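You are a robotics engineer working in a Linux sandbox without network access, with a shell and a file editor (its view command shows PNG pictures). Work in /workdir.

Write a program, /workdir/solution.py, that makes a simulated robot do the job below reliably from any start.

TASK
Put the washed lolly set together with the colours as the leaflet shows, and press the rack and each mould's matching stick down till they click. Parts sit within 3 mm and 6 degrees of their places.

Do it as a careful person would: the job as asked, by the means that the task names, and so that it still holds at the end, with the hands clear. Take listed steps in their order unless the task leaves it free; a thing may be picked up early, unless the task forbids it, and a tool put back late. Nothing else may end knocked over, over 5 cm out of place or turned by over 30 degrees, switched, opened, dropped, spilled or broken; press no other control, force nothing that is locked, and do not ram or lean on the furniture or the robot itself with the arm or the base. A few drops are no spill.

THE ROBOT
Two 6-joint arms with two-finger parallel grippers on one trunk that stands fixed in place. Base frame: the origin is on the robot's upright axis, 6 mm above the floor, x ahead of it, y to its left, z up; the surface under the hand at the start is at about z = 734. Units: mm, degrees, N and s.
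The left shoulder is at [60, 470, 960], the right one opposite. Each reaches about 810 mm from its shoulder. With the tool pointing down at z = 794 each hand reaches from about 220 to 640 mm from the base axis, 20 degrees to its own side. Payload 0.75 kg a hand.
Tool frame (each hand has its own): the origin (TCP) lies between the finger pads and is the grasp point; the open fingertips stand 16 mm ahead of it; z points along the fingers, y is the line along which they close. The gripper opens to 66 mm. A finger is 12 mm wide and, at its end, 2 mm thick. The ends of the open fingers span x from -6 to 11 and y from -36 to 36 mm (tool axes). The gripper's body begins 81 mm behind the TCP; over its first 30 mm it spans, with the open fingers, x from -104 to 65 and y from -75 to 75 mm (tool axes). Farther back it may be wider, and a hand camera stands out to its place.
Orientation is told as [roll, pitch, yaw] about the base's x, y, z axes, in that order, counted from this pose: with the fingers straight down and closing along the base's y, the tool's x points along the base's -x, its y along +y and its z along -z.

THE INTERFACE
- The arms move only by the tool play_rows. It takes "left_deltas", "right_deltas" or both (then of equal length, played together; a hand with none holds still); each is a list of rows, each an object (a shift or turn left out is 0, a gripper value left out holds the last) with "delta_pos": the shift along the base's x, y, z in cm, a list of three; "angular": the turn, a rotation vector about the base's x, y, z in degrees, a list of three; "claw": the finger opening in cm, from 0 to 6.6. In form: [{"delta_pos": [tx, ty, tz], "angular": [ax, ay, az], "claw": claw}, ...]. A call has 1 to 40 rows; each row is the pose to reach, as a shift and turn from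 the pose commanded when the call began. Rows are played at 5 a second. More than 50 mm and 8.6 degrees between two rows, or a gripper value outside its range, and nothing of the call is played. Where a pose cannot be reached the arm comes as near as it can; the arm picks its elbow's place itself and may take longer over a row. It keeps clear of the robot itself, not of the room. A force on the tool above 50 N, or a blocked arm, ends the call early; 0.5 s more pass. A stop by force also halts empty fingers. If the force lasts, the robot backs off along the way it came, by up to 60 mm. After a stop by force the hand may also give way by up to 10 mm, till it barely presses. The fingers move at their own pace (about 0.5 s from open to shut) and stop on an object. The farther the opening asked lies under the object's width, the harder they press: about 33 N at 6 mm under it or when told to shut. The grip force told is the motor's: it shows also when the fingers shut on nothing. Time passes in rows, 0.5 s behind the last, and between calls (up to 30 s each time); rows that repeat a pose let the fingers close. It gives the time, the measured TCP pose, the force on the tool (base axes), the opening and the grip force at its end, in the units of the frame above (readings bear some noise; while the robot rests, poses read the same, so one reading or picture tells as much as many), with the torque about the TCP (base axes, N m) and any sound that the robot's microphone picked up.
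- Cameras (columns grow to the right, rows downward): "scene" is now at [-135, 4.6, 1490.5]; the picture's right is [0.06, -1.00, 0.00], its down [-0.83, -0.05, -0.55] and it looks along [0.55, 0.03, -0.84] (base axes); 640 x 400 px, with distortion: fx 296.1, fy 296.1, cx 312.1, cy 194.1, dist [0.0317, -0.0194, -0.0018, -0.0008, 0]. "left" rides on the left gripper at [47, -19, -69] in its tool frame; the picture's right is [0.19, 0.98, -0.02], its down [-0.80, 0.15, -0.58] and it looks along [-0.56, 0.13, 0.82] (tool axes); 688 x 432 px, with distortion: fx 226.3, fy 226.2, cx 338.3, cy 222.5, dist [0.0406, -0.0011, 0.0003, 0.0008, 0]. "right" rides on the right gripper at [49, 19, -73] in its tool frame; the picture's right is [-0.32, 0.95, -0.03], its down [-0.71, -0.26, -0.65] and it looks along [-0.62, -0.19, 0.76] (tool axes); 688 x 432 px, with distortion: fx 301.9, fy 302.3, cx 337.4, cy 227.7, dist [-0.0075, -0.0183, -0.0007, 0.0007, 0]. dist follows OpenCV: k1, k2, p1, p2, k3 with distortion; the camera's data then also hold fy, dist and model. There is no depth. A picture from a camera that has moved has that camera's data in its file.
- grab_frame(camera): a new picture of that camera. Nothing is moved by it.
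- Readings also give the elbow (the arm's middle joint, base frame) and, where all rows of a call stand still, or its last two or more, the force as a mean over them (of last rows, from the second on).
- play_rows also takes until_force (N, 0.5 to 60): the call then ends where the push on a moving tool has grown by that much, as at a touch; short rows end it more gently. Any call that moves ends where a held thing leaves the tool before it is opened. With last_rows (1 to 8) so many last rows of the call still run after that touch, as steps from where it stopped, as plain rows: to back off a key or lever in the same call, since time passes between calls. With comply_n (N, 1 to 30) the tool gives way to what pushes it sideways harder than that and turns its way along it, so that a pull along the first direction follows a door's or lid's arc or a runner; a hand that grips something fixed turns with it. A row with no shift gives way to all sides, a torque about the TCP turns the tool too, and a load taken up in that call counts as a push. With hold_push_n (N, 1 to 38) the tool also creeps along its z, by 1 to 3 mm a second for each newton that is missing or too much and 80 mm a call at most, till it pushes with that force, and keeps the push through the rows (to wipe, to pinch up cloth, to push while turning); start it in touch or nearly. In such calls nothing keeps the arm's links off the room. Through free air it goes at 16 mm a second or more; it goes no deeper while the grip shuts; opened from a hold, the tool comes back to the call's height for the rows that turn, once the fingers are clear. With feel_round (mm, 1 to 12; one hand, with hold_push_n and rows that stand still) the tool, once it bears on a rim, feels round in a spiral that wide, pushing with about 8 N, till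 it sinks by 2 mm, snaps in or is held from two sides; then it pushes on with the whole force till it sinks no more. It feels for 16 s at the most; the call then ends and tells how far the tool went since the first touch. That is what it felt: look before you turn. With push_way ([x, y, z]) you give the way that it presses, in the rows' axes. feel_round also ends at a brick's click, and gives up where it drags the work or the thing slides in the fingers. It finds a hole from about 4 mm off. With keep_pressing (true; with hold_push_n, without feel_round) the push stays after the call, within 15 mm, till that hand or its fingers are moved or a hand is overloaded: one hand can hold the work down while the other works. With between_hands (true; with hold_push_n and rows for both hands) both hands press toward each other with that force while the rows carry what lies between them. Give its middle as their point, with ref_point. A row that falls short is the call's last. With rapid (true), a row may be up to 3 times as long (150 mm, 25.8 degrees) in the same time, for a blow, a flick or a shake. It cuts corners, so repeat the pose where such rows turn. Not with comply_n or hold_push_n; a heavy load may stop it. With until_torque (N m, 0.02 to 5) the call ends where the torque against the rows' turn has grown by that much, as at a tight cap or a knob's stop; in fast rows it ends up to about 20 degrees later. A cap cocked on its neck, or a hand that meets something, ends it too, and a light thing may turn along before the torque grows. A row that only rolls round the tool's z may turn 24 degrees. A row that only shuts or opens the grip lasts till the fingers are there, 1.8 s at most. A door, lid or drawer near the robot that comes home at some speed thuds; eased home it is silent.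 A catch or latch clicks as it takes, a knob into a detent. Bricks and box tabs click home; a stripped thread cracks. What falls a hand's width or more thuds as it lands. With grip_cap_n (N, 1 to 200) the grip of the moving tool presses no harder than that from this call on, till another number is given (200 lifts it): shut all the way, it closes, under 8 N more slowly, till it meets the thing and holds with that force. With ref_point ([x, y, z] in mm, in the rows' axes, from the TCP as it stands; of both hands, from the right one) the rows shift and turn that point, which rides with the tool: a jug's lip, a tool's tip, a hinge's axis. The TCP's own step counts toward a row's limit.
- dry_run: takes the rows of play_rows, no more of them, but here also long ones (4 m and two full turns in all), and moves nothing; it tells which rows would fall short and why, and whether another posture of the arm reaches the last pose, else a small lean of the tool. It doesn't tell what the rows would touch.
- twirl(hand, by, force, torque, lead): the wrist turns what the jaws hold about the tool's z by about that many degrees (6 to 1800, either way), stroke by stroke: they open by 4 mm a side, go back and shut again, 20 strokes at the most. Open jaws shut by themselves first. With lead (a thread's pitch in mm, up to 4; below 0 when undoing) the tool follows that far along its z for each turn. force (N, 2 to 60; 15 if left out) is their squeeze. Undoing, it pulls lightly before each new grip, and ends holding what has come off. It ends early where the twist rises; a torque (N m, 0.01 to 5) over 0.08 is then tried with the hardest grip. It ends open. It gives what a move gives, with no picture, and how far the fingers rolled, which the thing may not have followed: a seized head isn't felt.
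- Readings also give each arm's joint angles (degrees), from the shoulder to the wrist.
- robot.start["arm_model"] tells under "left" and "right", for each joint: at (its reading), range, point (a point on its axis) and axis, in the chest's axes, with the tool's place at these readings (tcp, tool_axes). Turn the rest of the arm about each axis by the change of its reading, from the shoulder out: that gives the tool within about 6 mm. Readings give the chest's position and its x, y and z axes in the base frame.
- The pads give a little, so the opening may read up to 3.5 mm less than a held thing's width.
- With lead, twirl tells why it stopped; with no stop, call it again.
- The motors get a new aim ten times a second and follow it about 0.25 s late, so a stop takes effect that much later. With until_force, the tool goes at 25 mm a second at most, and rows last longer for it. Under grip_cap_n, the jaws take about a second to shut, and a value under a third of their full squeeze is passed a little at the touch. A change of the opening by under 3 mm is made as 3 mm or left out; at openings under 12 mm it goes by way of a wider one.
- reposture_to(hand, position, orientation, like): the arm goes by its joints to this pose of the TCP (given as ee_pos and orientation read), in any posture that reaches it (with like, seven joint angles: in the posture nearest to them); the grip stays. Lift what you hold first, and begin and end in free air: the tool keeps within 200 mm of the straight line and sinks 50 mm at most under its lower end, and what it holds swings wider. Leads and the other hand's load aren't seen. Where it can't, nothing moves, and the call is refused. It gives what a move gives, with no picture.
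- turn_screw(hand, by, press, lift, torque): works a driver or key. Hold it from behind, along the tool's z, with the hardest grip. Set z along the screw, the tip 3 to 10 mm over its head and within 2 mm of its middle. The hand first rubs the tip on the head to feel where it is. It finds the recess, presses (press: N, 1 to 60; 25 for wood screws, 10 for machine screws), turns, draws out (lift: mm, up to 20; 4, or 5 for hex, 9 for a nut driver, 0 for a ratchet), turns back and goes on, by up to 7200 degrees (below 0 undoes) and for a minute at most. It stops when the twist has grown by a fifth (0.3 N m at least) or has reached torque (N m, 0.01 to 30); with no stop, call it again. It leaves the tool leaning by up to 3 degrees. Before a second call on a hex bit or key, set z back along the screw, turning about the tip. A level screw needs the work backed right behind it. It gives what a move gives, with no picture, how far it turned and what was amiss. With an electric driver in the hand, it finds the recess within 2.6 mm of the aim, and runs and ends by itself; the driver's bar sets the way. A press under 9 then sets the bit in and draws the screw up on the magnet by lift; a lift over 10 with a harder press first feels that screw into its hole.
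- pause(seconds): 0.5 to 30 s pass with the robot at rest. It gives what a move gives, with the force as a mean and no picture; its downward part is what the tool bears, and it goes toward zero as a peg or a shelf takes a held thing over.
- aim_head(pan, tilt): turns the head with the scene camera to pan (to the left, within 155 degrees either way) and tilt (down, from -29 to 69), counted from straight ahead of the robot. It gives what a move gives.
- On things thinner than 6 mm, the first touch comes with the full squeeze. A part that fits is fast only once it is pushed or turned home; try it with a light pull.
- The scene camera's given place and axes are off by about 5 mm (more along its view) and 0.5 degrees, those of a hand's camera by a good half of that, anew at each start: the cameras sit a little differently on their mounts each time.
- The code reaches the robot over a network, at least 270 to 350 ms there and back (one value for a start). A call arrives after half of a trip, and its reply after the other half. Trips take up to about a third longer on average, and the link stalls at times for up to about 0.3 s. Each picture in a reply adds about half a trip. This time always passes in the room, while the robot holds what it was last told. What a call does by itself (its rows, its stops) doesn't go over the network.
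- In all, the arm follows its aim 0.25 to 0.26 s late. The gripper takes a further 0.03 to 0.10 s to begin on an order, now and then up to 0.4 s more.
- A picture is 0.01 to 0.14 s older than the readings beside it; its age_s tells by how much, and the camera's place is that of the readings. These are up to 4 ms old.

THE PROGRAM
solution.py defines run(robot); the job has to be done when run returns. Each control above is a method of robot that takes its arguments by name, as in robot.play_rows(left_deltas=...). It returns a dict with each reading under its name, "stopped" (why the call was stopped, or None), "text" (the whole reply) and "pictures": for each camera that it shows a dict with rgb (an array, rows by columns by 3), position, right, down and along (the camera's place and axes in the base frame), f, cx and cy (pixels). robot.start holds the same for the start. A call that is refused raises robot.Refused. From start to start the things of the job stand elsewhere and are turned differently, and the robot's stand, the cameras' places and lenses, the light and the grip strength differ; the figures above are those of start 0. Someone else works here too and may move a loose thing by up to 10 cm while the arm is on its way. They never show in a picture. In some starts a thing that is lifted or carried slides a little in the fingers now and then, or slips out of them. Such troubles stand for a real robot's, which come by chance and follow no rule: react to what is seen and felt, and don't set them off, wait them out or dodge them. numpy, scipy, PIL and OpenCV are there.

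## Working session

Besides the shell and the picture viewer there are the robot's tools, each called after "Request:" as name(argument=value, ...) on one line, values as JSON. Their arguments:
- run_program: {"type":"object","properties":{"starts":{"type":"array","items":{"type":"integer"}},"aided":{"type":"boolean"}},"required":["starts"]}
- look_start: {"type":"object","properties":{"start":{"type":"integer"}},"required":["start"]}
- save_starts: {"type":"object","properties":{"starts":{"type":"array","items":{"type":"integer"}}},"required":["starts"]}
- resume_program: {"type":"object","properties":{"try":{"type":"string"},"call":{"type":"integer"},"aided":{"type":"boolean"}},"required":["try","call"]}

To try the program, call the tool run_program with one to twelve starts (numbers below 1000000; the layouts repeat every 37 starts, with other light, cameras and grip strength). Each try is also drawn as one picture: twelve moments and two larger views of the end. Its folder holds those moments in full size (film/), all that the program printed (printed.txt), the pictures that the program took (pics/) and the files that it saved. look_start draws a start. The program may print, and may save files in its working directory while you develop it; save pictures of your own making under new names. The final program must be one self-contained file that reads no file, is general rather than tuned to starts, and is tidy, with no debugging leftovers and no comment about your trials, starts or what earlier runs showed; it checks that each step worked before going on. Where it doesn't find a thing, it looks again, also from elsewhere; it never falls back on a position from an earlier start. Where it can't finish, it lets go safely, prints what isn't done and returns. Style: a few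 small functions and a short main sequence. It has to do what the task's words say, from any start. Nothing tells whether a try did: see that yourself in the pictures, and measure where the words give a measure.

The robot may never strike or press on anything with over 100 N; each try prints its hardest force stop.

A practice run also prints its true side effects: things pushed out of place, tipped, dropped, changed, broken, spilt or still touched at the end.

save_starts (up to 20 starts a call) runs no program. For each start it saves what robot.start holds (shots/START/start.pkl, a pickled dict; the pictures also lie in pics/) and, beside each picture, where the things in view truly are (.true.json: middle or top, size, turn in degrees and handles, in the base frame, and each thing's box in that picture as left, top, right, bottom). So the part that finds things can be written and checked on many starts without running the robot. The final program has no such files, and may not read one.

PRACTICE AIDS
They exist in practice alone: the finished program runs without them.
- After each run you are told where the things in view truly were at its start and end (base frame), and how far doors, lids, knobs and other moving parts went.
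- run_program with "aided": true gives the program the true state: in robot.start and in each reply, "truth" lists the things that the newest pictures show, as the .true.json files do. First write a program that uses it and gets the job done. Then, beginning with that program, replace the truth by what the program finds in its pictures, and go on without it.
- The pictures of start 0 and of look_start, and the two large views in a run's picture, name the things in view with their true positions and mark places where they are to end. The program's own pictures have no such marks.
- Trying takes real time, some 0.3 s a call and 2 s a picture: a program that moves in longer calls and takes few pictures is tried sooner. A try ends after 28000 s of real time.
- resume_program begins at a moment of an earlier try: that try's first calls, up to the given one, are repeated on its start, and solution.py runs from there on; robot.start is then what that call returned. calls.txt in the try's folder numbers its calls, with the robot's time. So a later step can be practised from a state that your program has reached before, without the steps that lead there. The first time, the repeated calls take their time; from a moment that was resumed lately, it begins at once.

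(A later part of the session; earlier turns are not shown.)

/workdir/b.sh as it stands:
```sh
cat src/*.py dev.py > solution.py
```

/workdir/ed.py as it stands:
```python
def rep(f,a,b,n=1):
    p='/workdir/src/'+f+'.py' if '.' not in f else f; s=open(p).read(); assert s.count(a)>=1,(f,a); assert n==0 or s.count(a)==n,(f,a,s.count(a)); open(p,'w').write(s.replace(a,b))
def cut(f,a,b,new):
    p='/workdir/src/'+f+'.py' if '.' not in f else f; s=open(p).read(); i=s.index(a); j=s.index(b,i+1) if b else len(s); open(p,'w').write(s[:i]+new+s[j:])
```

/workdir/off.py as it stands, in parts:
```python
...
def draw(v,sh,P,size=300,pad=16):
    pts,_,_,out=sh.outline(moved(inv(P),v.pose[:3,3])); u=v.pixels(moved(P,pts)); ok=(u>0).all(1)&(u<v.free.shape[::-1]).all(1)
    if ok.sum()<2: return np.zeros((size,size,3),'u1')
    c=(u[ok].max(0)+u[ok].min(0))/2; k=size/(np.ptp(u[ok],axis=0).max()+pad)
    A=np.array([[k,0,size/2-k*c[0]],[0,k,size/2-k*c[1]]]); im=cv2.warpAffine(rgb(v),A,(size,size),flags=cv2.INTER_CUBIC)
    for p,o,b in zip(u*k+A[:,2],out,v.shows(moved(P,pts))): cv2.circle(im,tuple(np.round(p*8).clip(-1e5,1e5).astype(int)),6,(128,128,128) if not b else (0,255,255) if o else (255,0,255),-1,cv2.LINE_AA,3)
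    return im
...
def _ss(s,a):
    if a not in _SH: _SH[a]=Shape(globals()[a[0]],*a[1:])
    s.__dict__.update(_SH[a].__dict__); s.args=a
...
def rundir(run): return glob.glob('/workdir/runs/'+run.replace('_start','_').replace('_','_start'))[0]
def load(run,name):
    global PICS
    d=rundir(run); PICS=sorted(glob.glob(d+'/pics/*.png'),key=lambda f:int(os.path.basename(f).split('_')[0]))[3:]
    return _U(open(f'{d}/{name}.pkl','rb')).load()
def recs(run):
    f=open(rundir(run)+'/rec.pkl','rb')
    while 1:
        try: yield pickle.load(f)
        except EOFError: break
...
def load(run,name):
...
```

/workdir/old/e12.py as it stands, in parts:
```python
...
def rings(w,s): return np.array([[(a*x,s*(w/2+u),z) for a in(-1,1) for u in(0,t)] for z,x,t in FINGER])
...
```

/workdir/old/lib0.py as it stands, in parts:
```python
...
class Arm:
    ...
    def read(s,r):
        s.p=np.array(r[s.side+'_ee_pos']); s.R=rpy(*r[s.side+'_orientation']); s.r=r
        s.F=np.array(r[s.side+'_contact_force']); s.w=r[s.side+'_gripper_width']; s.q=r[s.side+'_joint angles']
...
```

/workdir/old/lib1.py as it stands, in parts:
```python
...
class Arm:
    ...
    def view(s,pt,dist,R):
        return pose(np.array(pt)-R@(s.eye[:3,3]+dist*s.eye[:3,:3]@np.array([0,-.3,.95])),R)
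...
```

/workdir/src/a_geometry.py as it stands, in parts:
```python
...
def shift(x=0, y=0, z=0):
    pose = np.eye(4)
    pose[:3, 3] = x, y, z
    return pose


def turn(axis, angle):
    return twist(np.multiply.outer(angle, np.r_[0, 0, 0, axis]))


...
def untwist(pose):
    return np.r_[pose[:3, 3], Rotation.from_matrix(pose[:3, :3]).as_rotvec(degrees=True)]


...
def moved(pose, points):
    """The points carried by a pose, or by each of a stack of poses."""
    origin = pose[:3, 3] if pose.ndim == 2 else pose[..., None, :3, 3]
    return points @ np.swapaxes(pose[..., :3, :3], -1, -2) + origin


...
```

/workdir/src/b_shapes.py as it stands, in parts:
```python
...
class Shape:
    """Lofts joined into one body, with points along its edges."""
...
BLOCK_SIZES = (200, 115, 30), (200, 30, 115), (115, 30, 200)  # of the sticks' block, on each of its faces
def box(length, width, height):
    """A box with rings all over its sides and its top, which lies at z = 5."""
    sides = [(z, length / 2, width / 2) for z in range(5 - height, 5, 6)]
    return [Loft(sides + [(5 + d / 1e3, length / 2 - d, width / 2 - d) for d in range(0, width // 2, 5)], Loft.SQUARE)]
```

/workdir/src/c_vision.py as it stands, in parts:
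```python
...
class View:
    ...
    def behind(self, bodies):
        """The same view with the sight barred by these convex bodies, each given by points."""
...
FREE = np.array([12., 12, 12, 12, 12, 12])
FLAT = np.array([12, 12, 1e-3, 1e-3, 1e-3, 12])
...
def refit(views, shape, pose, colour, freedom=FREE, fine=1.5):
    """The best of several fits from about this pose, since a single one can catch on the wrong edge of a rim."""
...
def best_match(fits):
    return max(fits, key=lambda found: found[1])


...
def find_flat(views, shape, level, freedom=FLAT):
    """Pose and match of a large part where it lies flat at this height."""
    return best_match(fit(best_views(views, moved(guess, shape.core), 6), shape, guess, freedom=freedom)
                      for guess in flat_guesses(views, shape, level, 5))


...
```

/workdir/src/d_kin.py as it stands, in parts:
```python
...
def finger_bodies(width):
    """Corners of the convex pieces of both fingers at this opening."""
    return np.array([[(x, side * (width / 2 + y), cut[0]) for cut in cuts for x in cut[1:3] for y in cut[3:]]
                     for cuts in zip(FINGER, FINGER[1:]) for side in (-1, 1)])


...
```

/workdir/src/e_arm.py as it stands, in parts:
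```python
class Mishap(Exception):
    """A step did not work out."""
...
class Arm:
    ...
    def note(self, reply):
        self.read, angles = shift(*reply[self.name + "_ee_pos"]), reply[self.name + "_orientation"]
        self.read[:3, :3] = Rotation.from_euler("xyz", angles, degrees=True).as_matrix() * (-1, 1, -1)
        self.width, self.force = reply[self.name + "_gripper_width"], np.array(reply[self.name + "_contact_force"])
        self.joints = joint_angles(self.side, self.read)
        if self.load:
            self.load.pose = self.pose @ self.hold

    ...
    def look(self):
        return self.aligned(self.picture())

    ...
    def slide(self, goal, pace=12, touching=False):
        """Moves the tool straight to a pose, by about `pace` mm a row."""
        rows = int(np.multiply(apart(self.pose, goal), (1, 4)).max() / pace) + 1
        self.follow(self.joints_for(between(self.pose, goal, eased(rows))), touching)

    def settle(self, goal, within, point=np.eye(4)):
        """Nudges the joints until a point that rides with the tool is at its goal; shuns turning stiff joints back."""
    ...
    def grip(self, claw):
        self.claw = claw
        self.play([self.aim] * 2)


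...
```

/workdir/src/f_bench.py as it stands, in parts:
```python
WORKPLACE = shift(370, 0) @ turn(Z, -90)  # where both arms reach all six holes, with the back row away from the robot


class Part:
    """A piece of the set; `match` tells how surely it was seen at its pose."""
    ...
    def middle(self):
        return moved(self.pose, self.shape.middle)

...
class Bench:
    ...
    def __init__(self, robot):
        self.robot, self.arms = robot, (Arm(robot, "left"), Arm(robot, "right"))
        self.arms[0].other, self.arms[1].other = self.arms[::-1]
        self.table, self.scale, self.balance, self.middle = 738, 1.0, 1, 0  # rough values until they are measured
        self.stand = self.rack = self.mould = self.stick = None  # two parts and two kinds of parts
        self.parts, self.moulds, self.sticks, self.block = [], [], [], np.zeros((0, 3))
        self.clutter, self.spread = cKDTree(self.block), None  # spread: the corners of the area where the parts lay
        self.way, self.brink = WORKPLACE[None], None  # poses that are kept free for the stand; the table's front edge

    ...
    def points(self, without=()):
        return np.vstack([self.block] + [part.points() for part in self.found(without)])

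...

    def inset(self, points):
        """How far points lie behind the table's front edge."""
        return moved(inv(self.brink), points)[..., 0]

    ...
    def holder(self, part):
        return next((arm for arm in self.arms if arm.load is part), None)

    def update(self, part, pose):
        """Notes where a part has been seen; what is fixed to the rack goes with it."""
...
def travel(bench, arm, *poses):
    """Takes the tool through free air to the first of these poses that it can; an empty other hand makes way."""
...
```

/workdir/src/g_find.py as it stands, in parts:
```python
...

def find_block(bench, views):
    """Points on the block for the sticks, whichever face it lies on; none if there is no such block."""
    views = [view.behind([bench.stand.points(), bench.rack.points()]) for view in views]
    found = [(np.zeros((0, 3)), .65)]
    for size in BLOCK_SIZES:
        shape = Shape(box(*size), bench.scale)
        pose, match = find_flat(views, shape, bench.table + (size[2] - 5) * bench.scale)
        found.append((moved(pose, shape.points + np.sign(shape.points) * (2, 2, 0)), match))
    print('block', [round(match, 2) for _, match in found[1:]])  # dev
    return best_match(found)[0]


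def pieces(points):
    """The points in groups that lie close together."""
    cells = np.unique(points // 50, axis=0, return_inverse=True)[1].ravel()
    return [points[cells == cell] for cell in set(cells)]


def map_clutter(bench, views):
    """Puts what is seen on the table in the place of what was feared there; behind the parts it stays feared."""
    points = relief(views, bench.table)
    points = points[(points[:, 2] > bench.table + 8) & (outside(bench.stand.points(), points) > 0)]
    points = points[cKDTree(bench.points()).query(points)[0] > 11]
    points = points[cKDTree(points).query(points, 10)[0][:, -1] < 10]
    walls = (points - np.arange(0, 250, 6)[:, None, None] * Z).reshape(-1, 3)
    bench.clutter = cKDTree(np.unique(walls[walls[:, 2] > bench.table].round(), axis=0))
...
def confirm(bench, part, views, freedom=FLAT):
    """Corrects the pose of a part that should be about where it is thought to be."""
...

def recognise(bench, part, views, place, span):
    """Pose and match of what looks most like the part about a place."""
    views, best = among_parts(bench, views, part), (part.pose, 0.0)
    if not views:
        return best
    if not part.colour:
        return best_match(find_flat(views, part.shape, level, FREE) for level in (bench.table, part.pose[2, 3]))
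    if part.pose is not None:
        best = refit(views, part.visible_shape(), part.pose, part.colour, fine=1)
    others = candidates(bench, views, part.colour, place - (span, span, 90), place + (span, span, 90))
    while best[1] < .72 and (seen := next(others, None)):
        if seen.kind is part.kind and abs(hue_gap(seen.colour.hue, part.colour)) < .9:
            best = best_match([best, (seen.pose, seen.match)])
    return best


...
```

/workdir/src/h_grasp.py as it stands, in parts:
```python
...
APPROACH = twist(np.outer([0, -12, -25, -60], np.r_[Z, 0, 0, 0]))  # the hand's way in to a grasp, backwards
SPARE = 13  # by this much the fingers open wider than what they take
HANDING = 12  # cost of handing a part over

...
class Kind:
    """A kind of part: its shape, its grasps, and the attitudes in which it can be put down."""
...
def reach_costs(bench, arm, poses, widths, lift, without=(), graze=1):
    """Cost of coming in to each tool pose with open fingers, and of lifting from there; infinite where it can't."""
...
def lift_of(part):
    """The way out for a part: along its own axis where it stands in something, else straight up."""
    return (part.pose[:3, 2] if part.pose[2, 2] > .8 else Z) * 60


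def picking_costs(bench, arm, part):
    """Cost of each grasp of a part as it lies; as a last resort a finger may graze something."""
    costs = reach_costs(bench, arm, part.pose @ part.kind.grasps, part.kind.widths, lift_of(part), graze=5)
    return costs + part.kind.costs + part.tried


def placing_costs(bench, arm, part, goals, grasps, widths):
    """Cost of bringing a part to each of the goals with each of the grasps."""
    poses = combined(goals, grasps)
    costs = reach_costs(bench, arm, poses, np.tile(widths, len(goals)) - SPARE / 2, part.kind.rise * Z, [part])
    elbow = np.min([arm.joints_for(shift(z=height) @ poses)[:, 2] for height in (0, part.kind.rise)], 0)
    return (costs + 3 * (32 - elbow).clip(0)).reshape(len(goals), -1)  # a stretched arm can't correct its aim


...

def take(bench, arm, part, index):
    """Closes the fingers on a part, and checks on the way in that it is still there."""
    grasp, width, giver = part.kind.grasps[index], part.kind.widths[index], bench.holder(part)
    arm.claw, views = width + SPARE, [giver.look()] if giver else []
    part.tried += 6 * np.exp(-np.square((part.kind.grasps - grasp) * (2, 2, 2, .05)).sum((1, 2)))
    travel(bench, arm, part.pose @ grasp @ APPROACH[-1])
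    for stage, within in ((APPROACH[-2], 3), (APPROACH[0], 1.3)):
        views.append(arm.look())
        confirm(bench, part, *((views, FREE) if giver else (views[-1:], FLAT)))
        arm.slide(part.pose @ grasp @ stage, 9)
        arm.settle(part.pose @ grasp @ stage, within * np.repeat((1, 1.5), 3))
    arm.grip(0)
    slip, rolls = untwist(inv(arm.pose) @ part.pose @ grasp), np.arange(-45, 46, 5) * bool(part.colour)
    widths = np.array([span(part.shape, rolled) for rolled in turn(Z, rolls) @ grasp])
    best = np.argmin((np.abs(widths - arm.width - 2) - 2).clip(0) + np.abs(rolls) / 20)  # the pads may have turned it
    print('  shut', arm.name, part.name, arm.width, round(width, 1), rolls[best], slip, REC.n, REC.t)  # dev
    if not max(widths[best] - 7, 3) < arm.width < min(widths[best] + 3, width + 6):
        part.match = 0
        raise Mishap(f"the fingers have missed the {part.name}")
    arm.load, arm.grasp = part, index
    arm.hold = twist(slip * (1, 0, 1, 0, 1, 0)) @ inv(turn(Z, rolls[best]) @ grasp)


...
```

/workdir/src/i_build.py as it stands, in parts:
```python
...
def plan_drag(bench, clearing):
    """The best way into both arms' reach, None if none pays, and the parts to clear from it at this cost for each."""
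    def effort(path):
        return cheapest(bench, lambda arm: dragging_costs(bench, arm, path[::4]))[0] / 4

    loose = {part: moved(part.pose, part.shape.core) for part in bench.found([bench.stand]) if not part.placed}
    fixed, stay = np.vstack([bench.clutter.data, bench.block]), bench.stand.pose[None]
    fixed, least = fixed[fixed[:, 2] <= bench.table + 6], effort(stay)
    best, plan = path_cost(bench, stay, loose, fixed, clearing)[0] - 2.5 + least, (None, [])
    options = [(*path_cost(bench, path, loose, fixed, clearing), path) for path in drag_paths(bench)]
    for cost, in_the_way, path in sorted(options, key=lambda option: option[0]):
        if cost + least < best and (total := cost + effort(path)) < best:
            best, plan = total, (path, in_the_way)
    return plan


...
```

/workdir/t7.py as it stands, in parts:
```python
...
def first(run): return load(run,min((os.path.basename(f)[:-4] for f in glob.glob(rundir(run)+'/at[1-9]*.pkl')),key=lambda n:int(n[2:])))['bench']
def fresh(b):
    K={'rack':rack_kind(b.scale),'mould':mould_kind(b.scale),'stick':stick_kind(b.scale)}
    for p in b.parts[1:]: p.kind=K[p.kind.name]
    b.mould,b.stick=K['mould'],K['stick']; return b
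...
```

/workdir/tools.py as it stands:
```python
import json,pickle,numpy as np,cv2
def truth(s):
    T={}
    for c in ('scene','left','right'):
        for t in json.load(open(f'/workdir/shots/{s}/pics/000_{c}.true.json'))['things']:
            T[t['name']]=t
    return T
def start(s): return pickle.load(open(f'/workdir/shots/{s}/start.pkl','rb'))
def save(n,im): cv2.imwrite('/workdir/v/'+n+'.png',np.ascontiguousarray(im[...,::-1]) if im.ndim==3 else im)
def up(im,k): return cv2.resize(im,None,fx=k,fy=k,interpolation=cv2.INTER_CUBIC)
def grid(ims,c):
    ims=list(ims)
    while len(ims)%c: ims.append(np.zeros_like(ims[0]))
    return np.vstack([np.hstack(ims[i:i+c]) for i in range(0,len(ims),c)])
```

View /workdir/v/a.png

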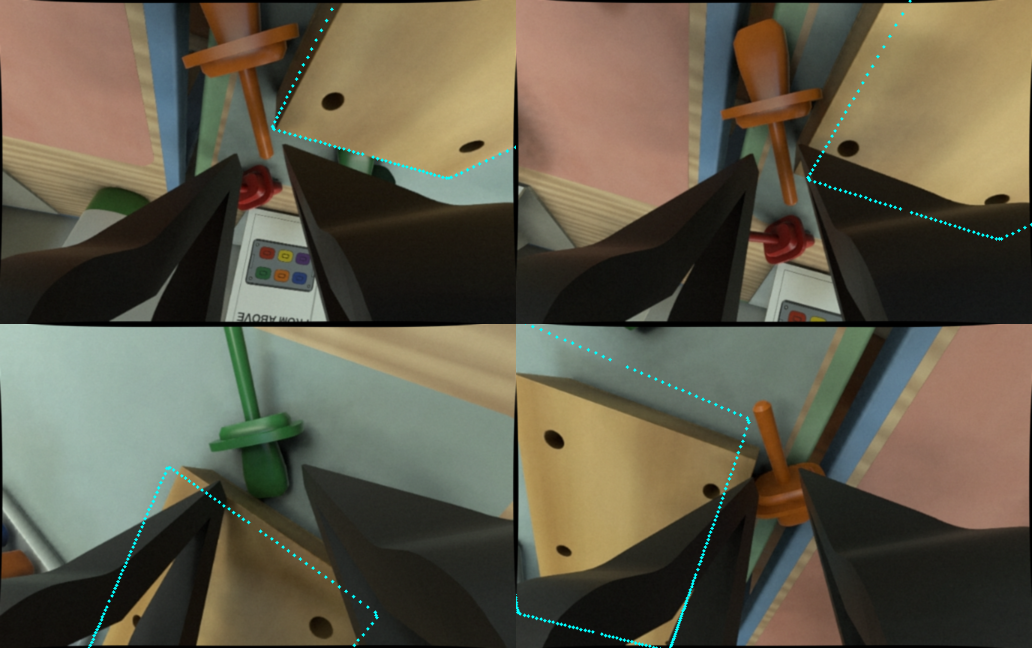

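```bash
cd /workdir && cat > t18.py <<'E'
from t7 import *
import re
def blockpose(b):
    top=b.block[b.block[:,2]>b.block[:,2].max()-.1]; (x,y),(l,w),a=cv2.minAreaRect(np.float32(top[:,:2]))
    if l<w: l,w,a=w,l,a+90
    size=min(BLOCK_SIZES,key=lambda s:abs(s[2]*b.scale-(top[0,2]-b.table)))
    return Shape(box(*size),b.scale),shift(x,y,b.table+(size[2]-5)*b.scale)@turn(Z,a)
if __name__=='__main__':
 for run in sys.argv[1:]:
  b=first(run); sh,P0=blockpose(b); P=P0; o=[]
  for f in sorted(glob.glob(rundir(run)+'/see*stick.pkl'),key=lambda f:int(re.findall(r'see(\d+)',f)[0])):
    d=load(run,os.path.basename(f)[:-4]); V=d['views']
    if len(V)!=1 or cKDTree(b.block).query(d['pose'][:3,3])[0]>70 or d['pose'][2,3]>b.table+70: continue
    t=time.time(); Q,m=refit([v.behind([moved(d['pose'],d['shape'].core)]) for v in V],sh,P0,None,FLAT); near=b.block[cKDTree(b.block).query(d['pose'][:3,3])[1]]
    dd=moved(Q@inv(P0),near)-near
    o.append(f"{os.path.basename(f)[3:-9]}:m{m:.2f} d{dd[0]:.1f},{dd[1]:.1f} r{untwist(inv(P0)@Q)[5]:.1f}")
  print(run,' | '.join(o),flush=True)
E
OMP_NUM_THREADS=1 python t18.py 037_2010 037_2005 037_2012 037_2013 037_2014 037_2015 037_2016 037_2017 037_2018 037_2020
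```

```text
037_2010 314:m0.98 d1.8,-0.0 r-0.0 | 316:m0.99 d1.6,-0.3 r-0.2 | 352:m1.00 d-0.0,0.6 r0.1 | 354:m1.00 d0.3,0.7 r0.0 | 391:m1.00 d0.4,0.3 r0.0 | 393:m0.98 d0.3,0.6 r-0.0 | 443:m1.00 d1.8,0.2 r0.2 | 445:m1.00 d2.4,0.4 r0.3 | 456:m1.00 d-2.3,-5.3 r-0.9 | 458:m1.00 d-3.3,9.8 r-1.0 | 467:m1.00 d-0.5,-8.8 r-1.6 | 469:m1.00 d-0.5,-8.7 r-1.5 | 479:m1.00 d0.9,-9.5 r-0.9 | 482:m0.97 d-0.6,-9.5 r-1.1 | 534:m0.80 d10.8,-5.4 r0.5 | 536:m1.00 d7.0,-5.3 r0.4 | 546:m0.91 d-3.5,-5.8 r1.5 | 548:m1.00 d-3.4,-4.8 r1.6 | 555:m0.87 d0.5,-10.8 r1.5 | 558:m0.98 d-5.1,-7.2 r1.4 | 573:m0.47 d-4.0,-12.9 r-4.2 | 575:m1.00 d2.5,-11.9 r1.4 | 582:m0.45 d5.8,-11.1 r2.3 | 584:m0.42 d8.9,-5.2 r-3.8 | 595:m0.96 d5.3,-9.2 r3.7 | 597:m0.38 d-1.0,-9.8 r-1.5 | 604:m0.39 d-2.6,-2.7 r-0.2 | 606:m0.36 d11.5,-2.5 r-1.6 | 660:m1.00 d-2.8,-5.7 r6.0 | 662:m0.56 d-4.9,-3.9 r-1.8 | 675:m0.97 d-5.9,-2.7 r6.1 | 678:m0.98 d16.5,1.9 r6.1
037_2005 333:m1.00 d0.2,-0.1 r0.0 | 335:m1.00 d-0.1,-0.3 r0.1 | 363:m0.98 d-1.5,-1.0 r-0.1 | 365:m0.98 d-1.4,-0.9 r-0.1 | 408:m0.93 d1.7,-1.0 r-0.1 | 410:m0.00 d0.0,0.0 r0.0 | 499:m1.00 d-1.3,-0.9 r-0.2 | 501:m1.00 d-1.7,-0.8 r-0.2 | 547:m0.98 d-1.4,-1.3 r-0.2 | 549:m0.96 d-1.6,-1.6 r-0.2
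037_2012 103:m1.00 d0.1,-0.3 r0.0 | 105:m0.99 d0.1,-0.4 r-0.0 | 155:m0.99 d-0.0,-0.5 r0.0 | 157:m0.97 d0.4,-0.6 r0.0 | 387:m1.00 d0.1,-0.0 r0.0 | 389:m1.00 d0.1,-0.4 r0.0 | 422:m1.00 d-1.7,-0.0 r-0.2 | 424:m1.00 d-1.1,0.2 r-0.1 | 509:m0.00 d0.0,-0.0 r-0.0 | 511:m0.00 d0.0,-0.0 r-0.0 | 592:m1.00 d-1.2,-0.6 r-0.1 | 594:m1.00 d-1.1,-0.3 r-0.1
037_2013 309:m1.00 d0.2,-0.3 r-0.0 | 311:m1.00 d0.7,-0.0 r0.0 | 348:m1.00 d0.3,-0.7 r-0.0 | 350:m1.00 d0.2,-0.2 r-0.0 | 397:m1.00 d0.8,0.1 r-0.0 | 400:m1.00 d1.4,0.0 r-0.0 | 441:m1.00 d-0.0,-0.1 r0.0 | 443:m1.00 d0.0,-0.3 r-0.0 | 492:m0.93 d0.0,0.1 r0.2 | 494:m1.00 d0.5,-0.4 r-0.6 | 541:m1.00 d0.1,0.0 r-0.0 | 543:m0.00 d-0.0,0.0 r-0.0
037_2014 352:m1.00 d-0.4,0.1 r-0.0 | 354:m0.98 d-0.4,0.0 r0.0 | 388:m1.00 d0.2,-0.3 r-0.3 | 390:m0.91 d0.3,-0.5 r-0.3 | 474:m0.93 d-0.3,-0.6 r-0.3 | 476:m1.00 d-0.5,-0.5 r-0.1 | 572:m1.00 d-0.5,-1.1 r-0.3 | 574:m1.00 d-0.1,-1.3 r-0.3
037_2015 294:m1.00 d0.2,0.3 r-0.1 | 296:m1.00 d0.2,0.4 r-0.1 | 340:m0.98 d0.2,0.1 r-0.1 | 342:m1.00 d0.4,-0.2 r-0.0 | 434:m0.99 d0.7,0.1 r-0.0 | 436:m0.99 d0.2,0.1 r-0.2 | 481:m1.00 d0.4,-0.2 r-0.0 | 484:m1.00 d0.3,-0.2 r-0.0 | 529:m0.99 d0.1,0.4 r-0.0 | 531:m1.00 d-0.1,0.7 r0.0
037_2016 132:m1.00 d0.1,-0.1 r-0.1 | 134:m1.00 d0.1,-0.3 r-0.1 | 345:m1.00 d0.4,0.2 r-0.0 | 347:m1.00 d0.2,-0.1 r-0.1 | 373:m1.00 d0.1,0.0 r-0.0 | 375:m1.00 d-0.0,0.4 r-0.0 | 412:m1.00 d0.2,0.4 r-0.0 | 415:m1.00 d0.4,0.2 r-0.1 | 455:m1.00 d-0.3,-0.2 r-0.1 | 457:m0.98 d-0.4,-0.1 r-0.1 | 535:m1.00 d-0.1,-0.1 r0.0 | 537:m1.00 d-0.1,0.0 r0.0
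037_2017 347:m0.99 d0.2,0.4 r0.0 | 349:m0.98 d0.6,0.4 r0.0 | 387:m1.00 d0.1,0.2 r0.0 | 389:m0.92 d-0.2,0.3 r-0.1 | 436:m0.96 d-0.0,-0.4 r-0.1 | 438:m0.99 d-0.1,-0.5 r0.0 | 481:m1.00 d-0.0,-0.4 r0.0 | 483:m1.00 d-0.0,-0.3 r0.3 | 523:m0.97 d0.0,0.2 r0.0 | 526:m0.99 d-0.0,-0.1 r0.0
037_2018 276:m0.99 d-0.0,-0.1 r0.0 | 278:m0.99 d0.0,-0.4 r-0.0 | 400:m0.99 d-0.1,0.1 r-0.1 | 402:m1.00 d0.0,-0.0 r-0.2 | 440:m0.99 d0.3,-0.1 r0.1 | 442:m1.00 d-0.0,0.1 r0.0 | 485:m1.00 d-0.3,0.2 r0.1 | 487:m0.97 d-0.2,-1.9 r-0.4
037_2020 151:m1.00 d0.2,-0.1 r-0.0 | 153:m0.99 d0.3,-0.3 r-0.0 | 358:m1.00 d0.4,-0.2 r0.0 | 360:m1.00 d0.2,-0.1 r0.0 | 481:m1.00 d-0.0,-0.4 r0.0 | 483:m1.00 d-0.1,-0.2 r0.1 | 530:m0.99 d0.6,-0.5 r0.0 | 532:m0.98 d0.1,-0.4 r-0.1 | 572:m0.99 d0.3,-0.1 r0.0 | 574:m1.00 d0.5,-0.2 r-0.1
```

```bash
cd /workdir && grep -n 'block' src/*.py dev.py | cut -c1-170; cat > e1.py <<'E'
from ed import *
rep('f_bench','''        self.stand = self.rack = self.mould = self.stick = None  # two parts and two kinds of parts
        self.parts, self.moulds, self.sticks, self.block = [], [], [], np.zeros((0, 3))
        self.clutter, self.spread = cKDTree(self.block), None  # spread: the corners of the area where the parts lay
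''','''        self.stand = self.rack = self.block = self.mould = self.stick = None  # three things and two kinds of parts
        self.parts, self.moulds, self.sticks = [], [], []
        self.clutter, self.spread = cKDTree(NO_POINTS), None  # spread: the corners of the area where the parts lay
''')
rep('f_bench','''with the back row away from the robot
''','''with the back row away from the robot
NO_POINTS = np.zeros((0, 3))
''')
cut('f_bench','''        return np.vstack([self.block] + [part''','''    def inset''','''        return np.vstack([self.around_block()] + [part.points() for part in self.found(without)])

    def around_block(self):
        """Points just outside the sticks' block, if there is one."""
        if not self.block:
            return NO_POINTS
        return moved(self.block.pose, self.block.shape.points + np.sign(self.block.shape.points) * (2, 2, 0))

    def screen(self):
        """Points on the sticks' block, as far as it stands so high that it hides things."""
        points = self.around_block()
        return points[points[:, 2] > self.table + 36]

''')
rep('i_build','bench.clutter.data, bench.block]','bench.clutter.data, bench.around_block()]')
cut('g_find','def find_block','def pieces','''def find_block(bench, views):
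    """The block for the sticks, whichever face it lies on; None if there is no such block."""
    views, found = [view.behind([bench.stand.points(), bench.rack.points()]) for view in views], [(None, .65)]
    for size in BLOCK_SIZES:
        kind = Kind("block", Shape(box(*size), bench.scale))
        pose, match = find_flat(views, kind.shape, bench.table + (size[2] - 5) * bench.scale)
        found.append((Part(kind, pose), match))
    return best_match(found)[0]


def follow_block(bench, part, views):
    """Measures the block anew if it stands beside a part; tells how much nearer to it the block is than was thought."""
    def distance():
        return norm(bench.around_block() - part.middle(), axis=1).min(initial=1e3)

    before = distance()
    if before < 60:
        views = [view.behind([other.points() for other in bench.found()]) for view in views]
        pose, match = refit(views, bench.block.shape, bench.block.pose, None, FLAT)
        if match > .85:
            bench.update(bench.block, pose)
    return before - distance()


''')
rep('h_grasp','''SPARE = 13  # by this much the fingers open wider than what they take
''','''SPARE, NARROWER = 13, 6  # by this much the fingers open wider than what they take, and less wide in a tight spot
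''')
cut('h_grasp','def picking_costs','def placing_costs','''def opening_costs(bench, arm, part, chosen=slice(None)):
    """Cost of coming in to a part's grasps with the usual opening and the narrower; at worst a finger may graze."""
    poses, widths, lift = part.pose @ part.kind.grasps[chosen], part.kind.widths[chosen], lift_of(part)
    return np.array([reach_costs(bench, arm, poses, widths - less, lift, graze=5) + less for less in (0, NARROWER)])


def picking_costs(bench, arm, part):
    """Cost of each grasp of a part as it lies."""
    return opening_costs(bench, arm, part).min(0) + part.kind.costs + part.tried


''')
cut('h_grasp','def take(','    arm.grip(0)\n    slip','''def come_in(bench, arm, part, index):
    """Brings the open fingers round a part in two stages; looks before each whether it and the room are still there."""
    grasp, giver, planned = part.kind.grasps[index], bench.holder(part), opening_costs(bench, arm, part, [index]).min()
    arm.claw, views = part.kind.widths[index] + SPARE, [giver.look()] if giver else []
    travel(bench, arm, part.pose @ grasp @ APPROACH[-1])
    for stage, within, less in ((APPROACH[-2], 3, 0), (APPROACH[0], 1.3, NARROWER)):
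        views.append(arm.look())
        confirm(bench, part, *((views, FREE) if giver else (views[-1:], FLAT)))
        nearer, costs = follow_block(bench, part, views), opening_costs(bench, arm, part, [index])
        if abs(nearer) > 1 or costs.argmin(): print('  BLOCK', round(nearer, 1), round(planned), costs.ravel())  # dev
        if nearer > 1 and costs.min() > planned + 10:
            raise Mishap(f"the block is in the way to the {part.name}")
        arm.claw -= less * costs.argmin()
        arm.slide(part.pose @ grasp @ stage, 9)
        arm.settle(part.pose @ grasp @ stage, within * np.repeat((1, 1.5), 3))


def take(bench, arm, part, index):
    """Closes the fingers on a part, and checks by their opening that they hold it."""
    grasp, width = part.kind.grasps[index], part.kind.widths[index]
    part.tried += 6 * np.exp(-np.square((part.kind.grasps - grasp) * (2, 2, 2, .05)).sum((1, 2)))
    come_in(bench, arm, part, index)
''')
rep('h_grasp','round(planned), costs','np.round(planned), costs')
E
python e1.py; cat >> off.py <<'E'
_load2=load
def load(run,name):
    d=_load2(run,name); b=d.get('bench')
    if b and isinstance(b.block,np.ndarray):
        if not len(b.block): b.block=None; return d
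        top=b.block[b.block[:,2]>b.block[:,2].max()-.1]; (x,y),(l,w),a=cv2.minAreaRect(np.float32(top[:,:2]))
        if l<w: a+=90
        size=min(BLOCK_SIZES,key=lambda s:abs(s[2]*b.scale-(top[0,2]-b.table)))
        b.block=Part(Kind('block',Shape(box(*size),b.scale)),shift(x,y,b.table+(size[2]-5)*b.scale)@turn(Z,a))
    return d
E
cat > t19.py <<'E'
from t7 import *
import re
run='037_2010'; b=fresh(load(run,'at441')['bench']); a=b.arms[1]; P0=b.block.pose.copy()
for f in sorted(glob.glob(rundir(run)+'/see*stick.pkl'),key=lambda f:int(re.findall(r'see(\d+)',f)[0])):
    n=int(re.findall(r'see(\d+)',f)[0])
    if n<441: continue
    d=load(run,os.path.basename(f)[:-4]); V=d['views']
    if len(V)!=1 or d['pose'][2,3]>b.table+70: continue
    p=min(b.sticks,key=lambda p:abs(p.colour.hue-d['colour'].hue)); p.pose=d['pose']
    VV=V+(last[1] if 'last' in dir() and n-last[0]<4 else []); last=n,V
    t=time.time(); k=follow_block(b,p,VV); t1=time.time(); c=opening_costs(b,a,p)+p.kind.costs
    print(n,p.name[0],len(VV),round(k,1),untwist(inv(P0)@b.block.pose)[[0,1,5]],c.min(1).round(),c.argmin(1),round(t1-t,1),round(time.time()-t1,1))
E
OMP_NUM_THREADS=1 python t19.py; grep -n 'Shape' dev.py
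```

```text
src/b_shapes.py:112:BLOCK_SIZES = (200, 115, 30), (200, 30, 115), (115, 30, 200)  # of the sticks' block, on each of its faces
src/f_bench.py:43:        self.parts, self.moulds, self.sticks, self.block = [], [], [], np.zeros((0, 3))
src/f_bench.py:44:        self.clutter, self.spread = cKDTree(self.block), None  # spread: the corners of the area where the parts lay
src/f_bench.py:52:        return np.vstack([self.block] + [part.points() for part in self.found(without)])
src/f_bench.py:55:        """Points on the sticks' block, as far as it stands so high that it hides things."""
src/f_bench.py:56:        return self.block[self.block[:, 2] > self.table + 36]
src/g_find.py:44:def find_block(bench, views):
src/g_find.py:45:    """Points on the block for the sticks, whichever face it lies on; none if there is no such block."""
src/g_find.py:52:    print('block', [round(match, 2) for _, match in found[1:]])  # dev
src/g_find.py:120:    """The views with the sight barred by the other moulds and sticks, and by the block."""
src/i_build.py:184:    fixed, stay = np.vstack([bench.clutter.data, bench.block]), bench.stand.pose[None]
src/z_main.py:5:    """Finds the stand, the sticks' block, the moulds and the sticks; gives the last two by kind and colour name."""
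src/z_main.py:9:    bench.mould, bench.stick, bench.block = mould_kind(scale), stick_kind(scale), find_block(bench, views)
443 o 1 -0.1 [ 1.54 -0.23  0.27] [35. 39.] [1894 1872] 0.1 0.9
445 o 2 -0.1 [ 1.85 -0.25  0.35] [34. 39.] [1894 1872] 0.1 0.9
456 o 1 5.3 [-1.8  -3.98 -0.87] [33. 33.] [1894 1894] 0.1 0.9
458 o 2 0.0 [-1.84 -3.94 -0.92] [34. 32.] [1894 1894] 0.1 0.9
467 o 1 3.4 [ 0.53 -6.43 -1.63] [35. 41.] [2400 1894] 0.1 0.9
469 o 2 0.1 [ 0.42 -6.66 -1.52] [35. 41.] [2400 1894] 0.1 0.9
479 o 1 0.8 [ 1.19 -8.36 -0.88] [35. 42.] [ 870 2400] 0.0 0.9
482 o 2 -0.1 [ 1.07 -8.22 -0.92] [36. 42.] [2400 2400] 0.1 0.9
492 r 1 0.0 [ 1.07 -8.22 -0.92] [28. 34.] [1496 1496] 0.0 0.6
494 r 2 0.0 [ 1.07 -8.22 -0.92] [28. 34.] [1496 1496] 0.0 0.6
534 g 1 0.0 [ 1.07 -8.22 -0.92] [76. 77.] [1666 2398] 0.1 0.6
536 g 2 0.0 [ 1.07 -8.22 -0.92] [76. 77.] [1666 2398] 0.1 0.6
546 g 1 -5.7 [-3.07 -8.11  1.65] [49. 54.] [2410 2410] 0.1 0.5
548 g 2 0.2 [-2.84 -8.02  1.68] [49. 54.] [2410 2410] 0.1 0.5
555 g 1 -2.0 [-4.87 -9.57  1.46] [48. 53.] [2410 2410] 0.1 0.5
558 g 2 0.0 [-4.88 -9.49  1.43] [48. 53.] [2410 2410] 0.1 0.5
573 o 1 4.4 [  6.69 -13.72   1.55] [36. 41.] [2401 2400] 0.1 0.9
575 o 2 0.0 [  7.18 -13.66   1.48] [36. 41.] [2401 2400] 0.1 0.9
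582 o 1 0.0 [  7.18 -13.66   1.48] [36. 41.] [2401 2400] 0.1 0.9
584 o 2 0.0 [  7.18 -13.66   1.48] [35. 41.] [2401 2400] 0.1 0.9
595 o 1 -2.3 [  6.03 -13.79   3.65] [36. 41.] [2401 2022] 0.0 1.0
597 o 2 0.3 [  6.2  -14.08   3.66] [36. 41.] [2401 2400] 0.1 1.0
604 g 1 -15.0 [ -7.86 -12.05   6.09] [45. 49.] [2319  670] 0.1 0.5
606 g 2 -0.0 [ -7.88 -11.77   6.11] [45. 49.] [2319 2319] 0.1 0.5
660 o 1 1.5 [ -8.81 -13.23   5.99] [36. 34.] [1819 1819] 0.0 0.9
662 o 2 0.0 [ -8.78 -13.29   6.03] [36. 34.] [2401 1819] 0.1 0.9
675 o 1 -4.7 [-9.28 -8.66  6.1 ] [21. 21.] [1819 1819] 0.1 1.0
678 o 2 0.0 [-9.28 -8.66  6.1 ] [22. 21.] [1819 1819] 0.1 1.0
35:Shape.__getstate__=lambda s:s.args
36:_sinit=Shape.__init__
39:Shape.__init__=_si
43:        if isinstance(o,type) and o.__name__ in ('View','Arm','Bench','Part','Shape','Loft','Kind','Colour'): return ('class',o.__name__)
```

```bash
cd /workdir && cat > t20.py <<'E'
from t7 import *
run='037_2010'; b=fresh(load(run,'at441')['bench']); a=b.arms[1]; R={n:r for name,kw,r,n in recs(run) if name=='play_rows'}; ims=[]
for sees,calls,idx in (((443,445),(446,450),1894),((456,458),(459,461),870),((467,469),(470,474),1894),((479,482),(483,484),1819),((534,536),(537,538),2398)):
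    D=[load(run,f'see{n}stick') for n in sees]; d=D[-1]; p=min(b.sticks,key=lambda p:abs(p.colour.hue-d['colour'].hue)); p.pose=d['pose']
    follow_block(b,p,D[0]['views']); follow_block(b,p,[x['views'][0] for x in D])
    for n in calls:
        a.note(R[n]); F=np.concatenate([ (lambda c:(c[:,None,None]+(c[None,:,None]-c[:,None,None])*np.linspace(0,1,30)[:,None]).reshape(-1,3))(c) for c in finger_bodies(a.width)])
        L=moved(inv(b.block.pose)@a.pose,F); hi=b.block.shape.points.max(0); g=np.c_[np.abs(L[:,:2]),L[:,2]]-hi; dist=norm(g.clip(0),axis=1)+g.max(1).clip(max=0); i=dist.argmin()
        ds=cKDTree(p.points()).query(moved(a.pose,F))[0]
        print(n,'off goal',(a.pose-p.pose@p.kind.grasps[idx])[:3,3],'block gap',dist[i].round(1),g[i],'at',F[i],'stick gap',ds.min().round(1),F[ds.argmin()])
    v=d['views'][0]; ims.append(draw(v,b.block.shape,b.block.pose,330,0))
    Q,m=refit([x['views'][0].behind([p.points()]) for x in D],b.block.shape,b.block.pose,None,FLAT+(0,0,12,0,0,0)); print('   free z',untwist(inv(b.block.pose)@Q),m)
E
OMP_NUM_THREADS=1 python t20.py; python - <<'E'
import json,glob
for s in range(37):
    T={}
    for f in glob.glob(f'/workdir/shots/{s}/pics/*.true.json'):
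        d=json.load(open(f)); d=d if isinstance(d,list) else d.get('things',d)
        for t in d: T[t['name']]=t
    if 'stick block' in T and s<14:
        k=[x for x in T['stick block'] if 'size' in x][0]; print(s,T['stick block'][k],T['lolly rack'][k],end=' | ')
E
```

```text
446 off goal [0.18 1.49 4.31] block gap 1.5 [-0.52 -7.09  1.49] at [ 8.   12.55 16.  ] stick gap 5.6 [  2.14 -10.05  16.  ]
450 off goal [1.53 1.65 3.81] block gap 1.4 [ 0.94 -7.33  1.01] at [ 8.  12.6 16. ] stick gap 6.3 [  6.28 -10.1   16.  ]
   free z [-0.46 -0.14  0.54 -0.   -0.   -0.06] 1.0
459 off goal [1.58 3.07 7.38] block gap 5.0 [  2.49 -14.6    4.29] at [ -3.03 -14.4   10.76] stick gap 5.1 [-2.  -9.9 16. ]
461 off goal [2.06 2.75 7.1 ] block gap 5.2 [  3.16 -14.08   4.12] at [ -3.03 -14.15  10.76] stick gap 4.4 [ 0.41 -9.65 16.  ]
   free z [-0.01  0.    0.12  0.   -0.   -0.03] 1.0
470 off goal [2.02 2.36 4.34] block gap 3.8 [  2.82 -13.08   2.56] at [ 8.28 13.05 14.69] stick gap 6.0 [  6.97 -10.05  16.  ]
474 off goal [1.7  1.69 4.04] block gap 3.4 [  2.55 -12.46   2.28] at [ 8.28 13.   14.69] stick gap 6.3 [  6.28 -10.    16.  ]
   free z [-0.29 -0.15  0.38 -0.    0.   -0.06] 1.0
483 off goal [ 3.29  3.36 14.07] block gap -0.1 [-14.1   -0.25  -0.12] at [ 5.24 12.5  16.  ] stick gap 6.5 [-1.66 10.   16.  ]
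484 off goal [ 3.75  3.45 13.72] block gap -0.4 [-13.59  -0.41  -0.42] at [ 5.24 12.45 16.  ] stick gap 6.3 [-0.97  9.95 16.  ]
   free z [-0.39  0.05  0.35 -0.    0.   -0.21] 1.0
537 off goal [ 5.46  0.59 15.22] block gap 10.6 [  7.72 -16.28   7.2 ] at [ -4.59 -25.5    2.9 ] stick gap 0.2 [ 6.97 20.24 16.  ]
538 off goal [ 5.46  0.78 14.92] block gap 10.6 [  7.9  -16.04   6.99] at [ -4.59 -25.4    2.9 ] stick gap 0.1 [ 4.21 20.4  16.  ]
   free z [9.58 1.2  0.17 0.   0.   1.69] 0.6382978723404256
1 [123.0, 214.0, 32.0] [231.0, 133.0, 28.0] | 2 [107.0, 185.0, 28.0] [200.0, 115.0, 24.0] | 3 [116.0, 202.0, 30.0] [219.0, 125.0, 26.0] | 4 [109.0, 189.0, 28.0] [205.0, 117.0, 25.0] | 6 [123.0, 213.0, 32.0] [230.0, 132.0, 28.0] | 7 [112.0, 195.0, 29.0] [211.0, 121.0, 25.0] | 10 [122.0, 213.0, 32.0] [230.0, 132.0, 28.0] | 11 [113.0, 196.0, 29.0] [212.0, 121.0, 25.0] | 13 [122.0, 212.0, 32.0] [229.0, 132.0, 28.0] | 
```

```bash
cd /workdir && sed -n 35,40p dev.py; cat > e2.py <<'E'
from ed import *
cut('g_find','def follow_block','def pieces','')
rep('g_find','def recognise(','''def follow_block(bench, part, views):
    """Measures the block anew if it stands beside a part, since a finger may have pushed it."""
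    if norm(bench.around_block() - part.middle(), axis=1).min(initial=np.inf) < 60:
        with suppress(Mishap):
            confirm(bench, bench.block, views)


def recognise(''')
rep('f_bench','np.sign(self.block.shape.points) * (2, 2, 0))','np.sign(self.block.shape.points) * (2.5, 2.5, 2))')
cut('h_grasp','def come_in(','        arm.claw -= less','''def come_in(bench, arm, part, index):
    """Brings the open fingers round a part in two stages; looks before each whether it and the room are still there."""
    grasp, giver = part.kind.grasps[index], bench.holder(part)
    arm.claw, views = part.kind.widths[index] + SPARE, [giver.look()] if giver else []
    travel(bench, arm, part.pose @ grasp @ APPROACH[-1])
    for stage, within, less in ((APPROACH[-2], 3, 0), (APPROACH[0], 1.3, NARROWER)):
        views.append(arm.look())
        confirm(bench, part, *((views, FREE) if giver else (views[-1:], FLAT)))
        expected = opening_costs(bench, arm, part, [index]).min()
        follow_block(bench, part, views)
        costs = opening_costs(bench, arm, part, [index])
        if costs.min() > expected + 3 or costs.argmin(): print('  BLOCK', np.round(expected), costs.ravel())  # dev
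        if costs.min() > 1.5 * expected + 5:
            raise Mishap(f"the block is in the way to the {part.name}")
''')
E
python e2.py
```

```text
Shape.__getstate__=lambda s:s.args
_sinit=Shape.__init__
def _si(s,lofts,scale=1.0,seen_above=-np.inf):
    _sinit(s,lofts,scale,seen_above); s.args=(([n for n in('RACK','STAND','MOULD','STICK') if globals()[n] is lofts]+[0])[0],scale,seen_above)
Shape.__init__=_si
class _P(_pk.Pickler):
```

```bash
cd /workdir && python - <<'E'
from ed import *
rep('dev.py',"if globals()[n] is lofts]+[0])[0]","if globals()[n] is lofts]+[(int(2*lofts[0].rings[0,1]),int(2*lofts[0].rings[0,2]),int(5-lofts[0].rings[0,0]))])[0]")
rep('off.py',"Shape(globals()[a[0]],*a[1:])","Shape(globals()[a[0]] if isinstance(a[0],str) else box(*a[0]),*a[1:])")
rep('t19.py',"round(k,1),","")
E
grep -n '# dev' src/g_find.py | cut -c1-200; cat > t21.py <<'E'
# tracking the block through recorded picks; and best picking cost per layout
from t7 import *
import re,io,contextlib
dump=lambda *a,**k:0
class REC: n=0
for run in sys.argv[1:]:
  b=fresh(first(run))
  if not b.block: print(run,'no block'); continue
  P0=b.block.pose.copy(); o=[]; last=None; parts=b.parts; C=[]
  for p in b.sticks:
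    if p.pose is not None:
      b.parts=[p]; c=np.array([opening_costs(b,a,p)+p.kind.costs for a in b.arms]).min((0,2)); C.append(f'{c.min():.0f}'+'n'*int(c.argmin()))
  b.parts=parts
  for f in sorted(glob.glob(rundir(run)+'/see*stick.pkl'),key=lambda f:int(re.findall(r'see(\d+)',f)[0])):
    n=int(re.findall(r'see(\d+)',f)[0]); d=load(run,os.path.basename(f)[:-4]); V=d['views']
    p=min(b.sticks,key=lambda p:abs(p.colour.hue-d['colour'].hue)); p.pose=d['pose']
    if len(V)!=1 or d['pose'][2,3]>b.table+70: continue
    VV=V+(last[1] if last and n-last[0]<4 else []); last=n,V
    with contextlib.redirect_stdout(io.StringIO()): follow_block(b,p,VV)
    o.append(norm(b.block.points()-moved(P0,b.block.shape.points),axis=1).max())
  print(run,' '.join(C),'|',' '.join(f'{x:.0f}' for x in o),flush=True)
E
export OMP_NUM_THREADS=1; L=($(cat L.txt)); python t21.py 037_2010 ${L[@]:0:18} > a.txt 2>&1 & python t21.py ${L[@]:18} > b.txt 2>&1; wait; cat a.txt b.txt
```

```text
40:    print('other', [(p.kind.name, round(p.colour.hue), round(float(p.match), 2)) for p in seen if p not in parts.values()][:3])  # dev
110:        print('leaflet', votes)  # dev
128:    print('  see', part.name, len(views), round(match, 2), untwist(inv(part.pose) @ pose), REC.n); dump(f'see{REC.n}{part.kind.name}', views=among_parts(bench, views, part), shape=shape, start=par
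182:        print('  search', part.name, place, len(views), round(match, 2), pose if pose is None else pose[:3, 2:].T.ravel(), REC.n); dump(f'see{REC.n}{part.kind.name}', views=among_parts(bench, view
Traceback (most recent call last):
  File "/workdir/t21.py", line 19, in <module>
    with contextlib.redirect_stdout(io.StringIO()): follow_block(b,p,VV)
                                                    ~~~~~~~~~~~~^^^^^^^^
  File "/workdir/src/g_find.py", line 139, in follow_block
    confirm(bench, bench.block, views)
    ~~~~~~~^^^^^^^^^^^^^^^^^^^^^^^^^^^
  File "/workdir/src/g_find.py", line 128, in confirm
    print('  see', part.name, len(views), round(match, 2), untwist(inv(part.pose) @ pose), REC.n); dump(f'see{REC.n}{part.kind.name}', views=among_parts(bench, views, part), shape=shape, start=part.pose, pose=pose, colour=part.colour, freedom=freedom)  # dev
                                                                                           ^^^
NameError: name 'REC' is not defined
Traceback (most recent call last):
  File "/workdir/t21.py", line 19, in <module>
    with contextlib.redirect_stdout(io.StringIO()): follow_block(b,p,VV)
                                                    ~~~~~~~~~~~~^^^^^^^^
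  File "/workdir/src/g_find.py", line 139, in follow_block
    confirm(bench, bench.block, views)
    ~~~~~~~^^^^^^^^^^^^^^^^^^^^^^^^^^^
  File "/workdir/src/g_find.py", line 128, in confirm
    print('  see', part.name, len(views), round(match, 2), untwist(inv(part.pose) @ pose), REC.n); dump(f'see{REC.n}{part.kind.name}', views=among_parts(bench, views, part), shape=shape, start=part.pose, pose=pose, colour=part.colour, freedom=freedom)  # dev
                                                                                           ^^^
NameError: name 'REC' is not defined
```

```bash
cd /workdir && printf 'dump=lambda *a,**k:0\nclass REC: n=0\n' >> off.py; export OMP_NUM_THREADS=1; L=($(cat L.txt)); python t21.py 037_2010 ${L[@]:0:18} > a.txt 2>&1 & python t21.py ${L[@]:18} > b.txt 2>&1; wait; cat a.txt b.txt | cut -c1-150
```

```text
037_2010 11 36 108 6 9 20 | 2 2 2 2 1 1 2 2 6 6 10 10 11 10 10 10 14 10 12 12 14 13 13 16 16 16 21 21 26 26 28 28 26 27
033_37 7 10 12 6 8 8 | 0 0 0 0 1 1 1 1 1 1 2 1
034_75 6 6 8 11 8 10 | 1 1 0 0 1 1 1 1 0 0 0 1 0 0
033_39 31 8 7 16 6 7 | 0 0 0 0 1 1 1 1 1 0 0 0 4 5
033_40 23 6 7 7 7 6 | 0 1 0 1 0 0 0 0 0 0 0 0
033_41 6 7 6 7 7 8 | 0 0 0 0 0 0 1 0 0 0 0 0
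033_42 10 6 8 10 7 8 | 0 0 1 1 1 1 2 2 2 2 0 0
033_43 10 7 14 7 7 7 | 0 0 0 0 1 1 1 1 2 1 1 1 1 1
034_44 8 6 9 8 6 6 | 0 0 1 1 2 2 2 2 2 1 1 1
034_45 7 6 14 6 13 28 | 1 1 1 2 1 1 1 1 1 1 1 1
032_9 6 6 11 6 7 6 | 0 0 1 1 1 0 0 1 1 1 1 1
034_47 10 7 7 11 12 16 | 1 1 1 1 1 1 2 2 1 1 1 1 1 2
Traceback (most recent call last):
  File "/workdir/t21.py", line 17, in <module>
    if len(V)!=1 or d['pose'][2,3]>b.table+70: continue
                    ~~~~~~~~~^^^^^
TypeError: 'NoneType' object is not subscriptable
031_18 6 7 16 7 7 13 | 0 0 1 1 0 0 0 0 0 0 1 1 3 3
034_56 8 12 12 6 7 8 | 0 0 1 1 1 1 0 0 0 0 0 0
031_20 6 6 9 6 6 9 | 0 0 0 0 0 0 1 1 0 0 1 1
034_58 77n 6 7 7 8 24 | 0 0 0 0 0 0 2 2 1 1
033_59 7 8 7 7 9 6 | 0 0 1 1 1 1 1 1 0 0 1 1 1 1
031_23 9 6 7 6 6 7 | 0 1 3 3 3 3 4 4 4 3 4 4 4 4
031_24 6 7 13 6 17 7 | 0 0 0 0 1 1 0 0 0 0 0 0
031_25 6 6 7 6 6 14 | 1 0 0 0 0 0 1 1 1 0 1 1
033_63 15 10 9 7 8 44 | 0 0 0 0 0 0 0 0 0 1 1 1
034_64 10 7 7 8 11 7 | 0 0 0 0 1 1 1 1 0 0 1 1
032_28 10 7 6 7 7 7 | 0 0 1 1 1 1 1 1 1 1 1 1
032_29 9 7 10 7 6 6 | 1 1 0 0 1 2 1 1 2 2 1 1
034_67 7 6 7 18 6 11 | 0 0 0 1 0 0 0 0 0 0 0 0
030_31 15 7 20 41 8 20 | 1 1 1 1 1 2 2 2 1 1 1 1
032_32 8 6 7 7 6 7 | 0 0 0 0 0 0 0 0 0 0 1 1
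034_70 8 6 7 10 7 8 | 1 1 1 1 0 1 1 1 1 1 1 1
033_71 7 8 7 11 8 9 | 1 1 1 1 1 1 0 1 1 0 0 0
034_72 6 13 9 8 6 25n | 0 0 1 1 1 1 0 0 1 1 2 2
034_73 9 6 6 8 8 7 | 1 1 0 0 1 1 1 1 1 1 1 1
```

```bash
cd /workdir && python - <<'E'
from ed import *
rep('h_grasp','graze=5) + less','graze=6) + less')
E
sh b.sh; python -c "import ast;ast.parse(open('solution.py').read())"
```

```text
(no output)
```

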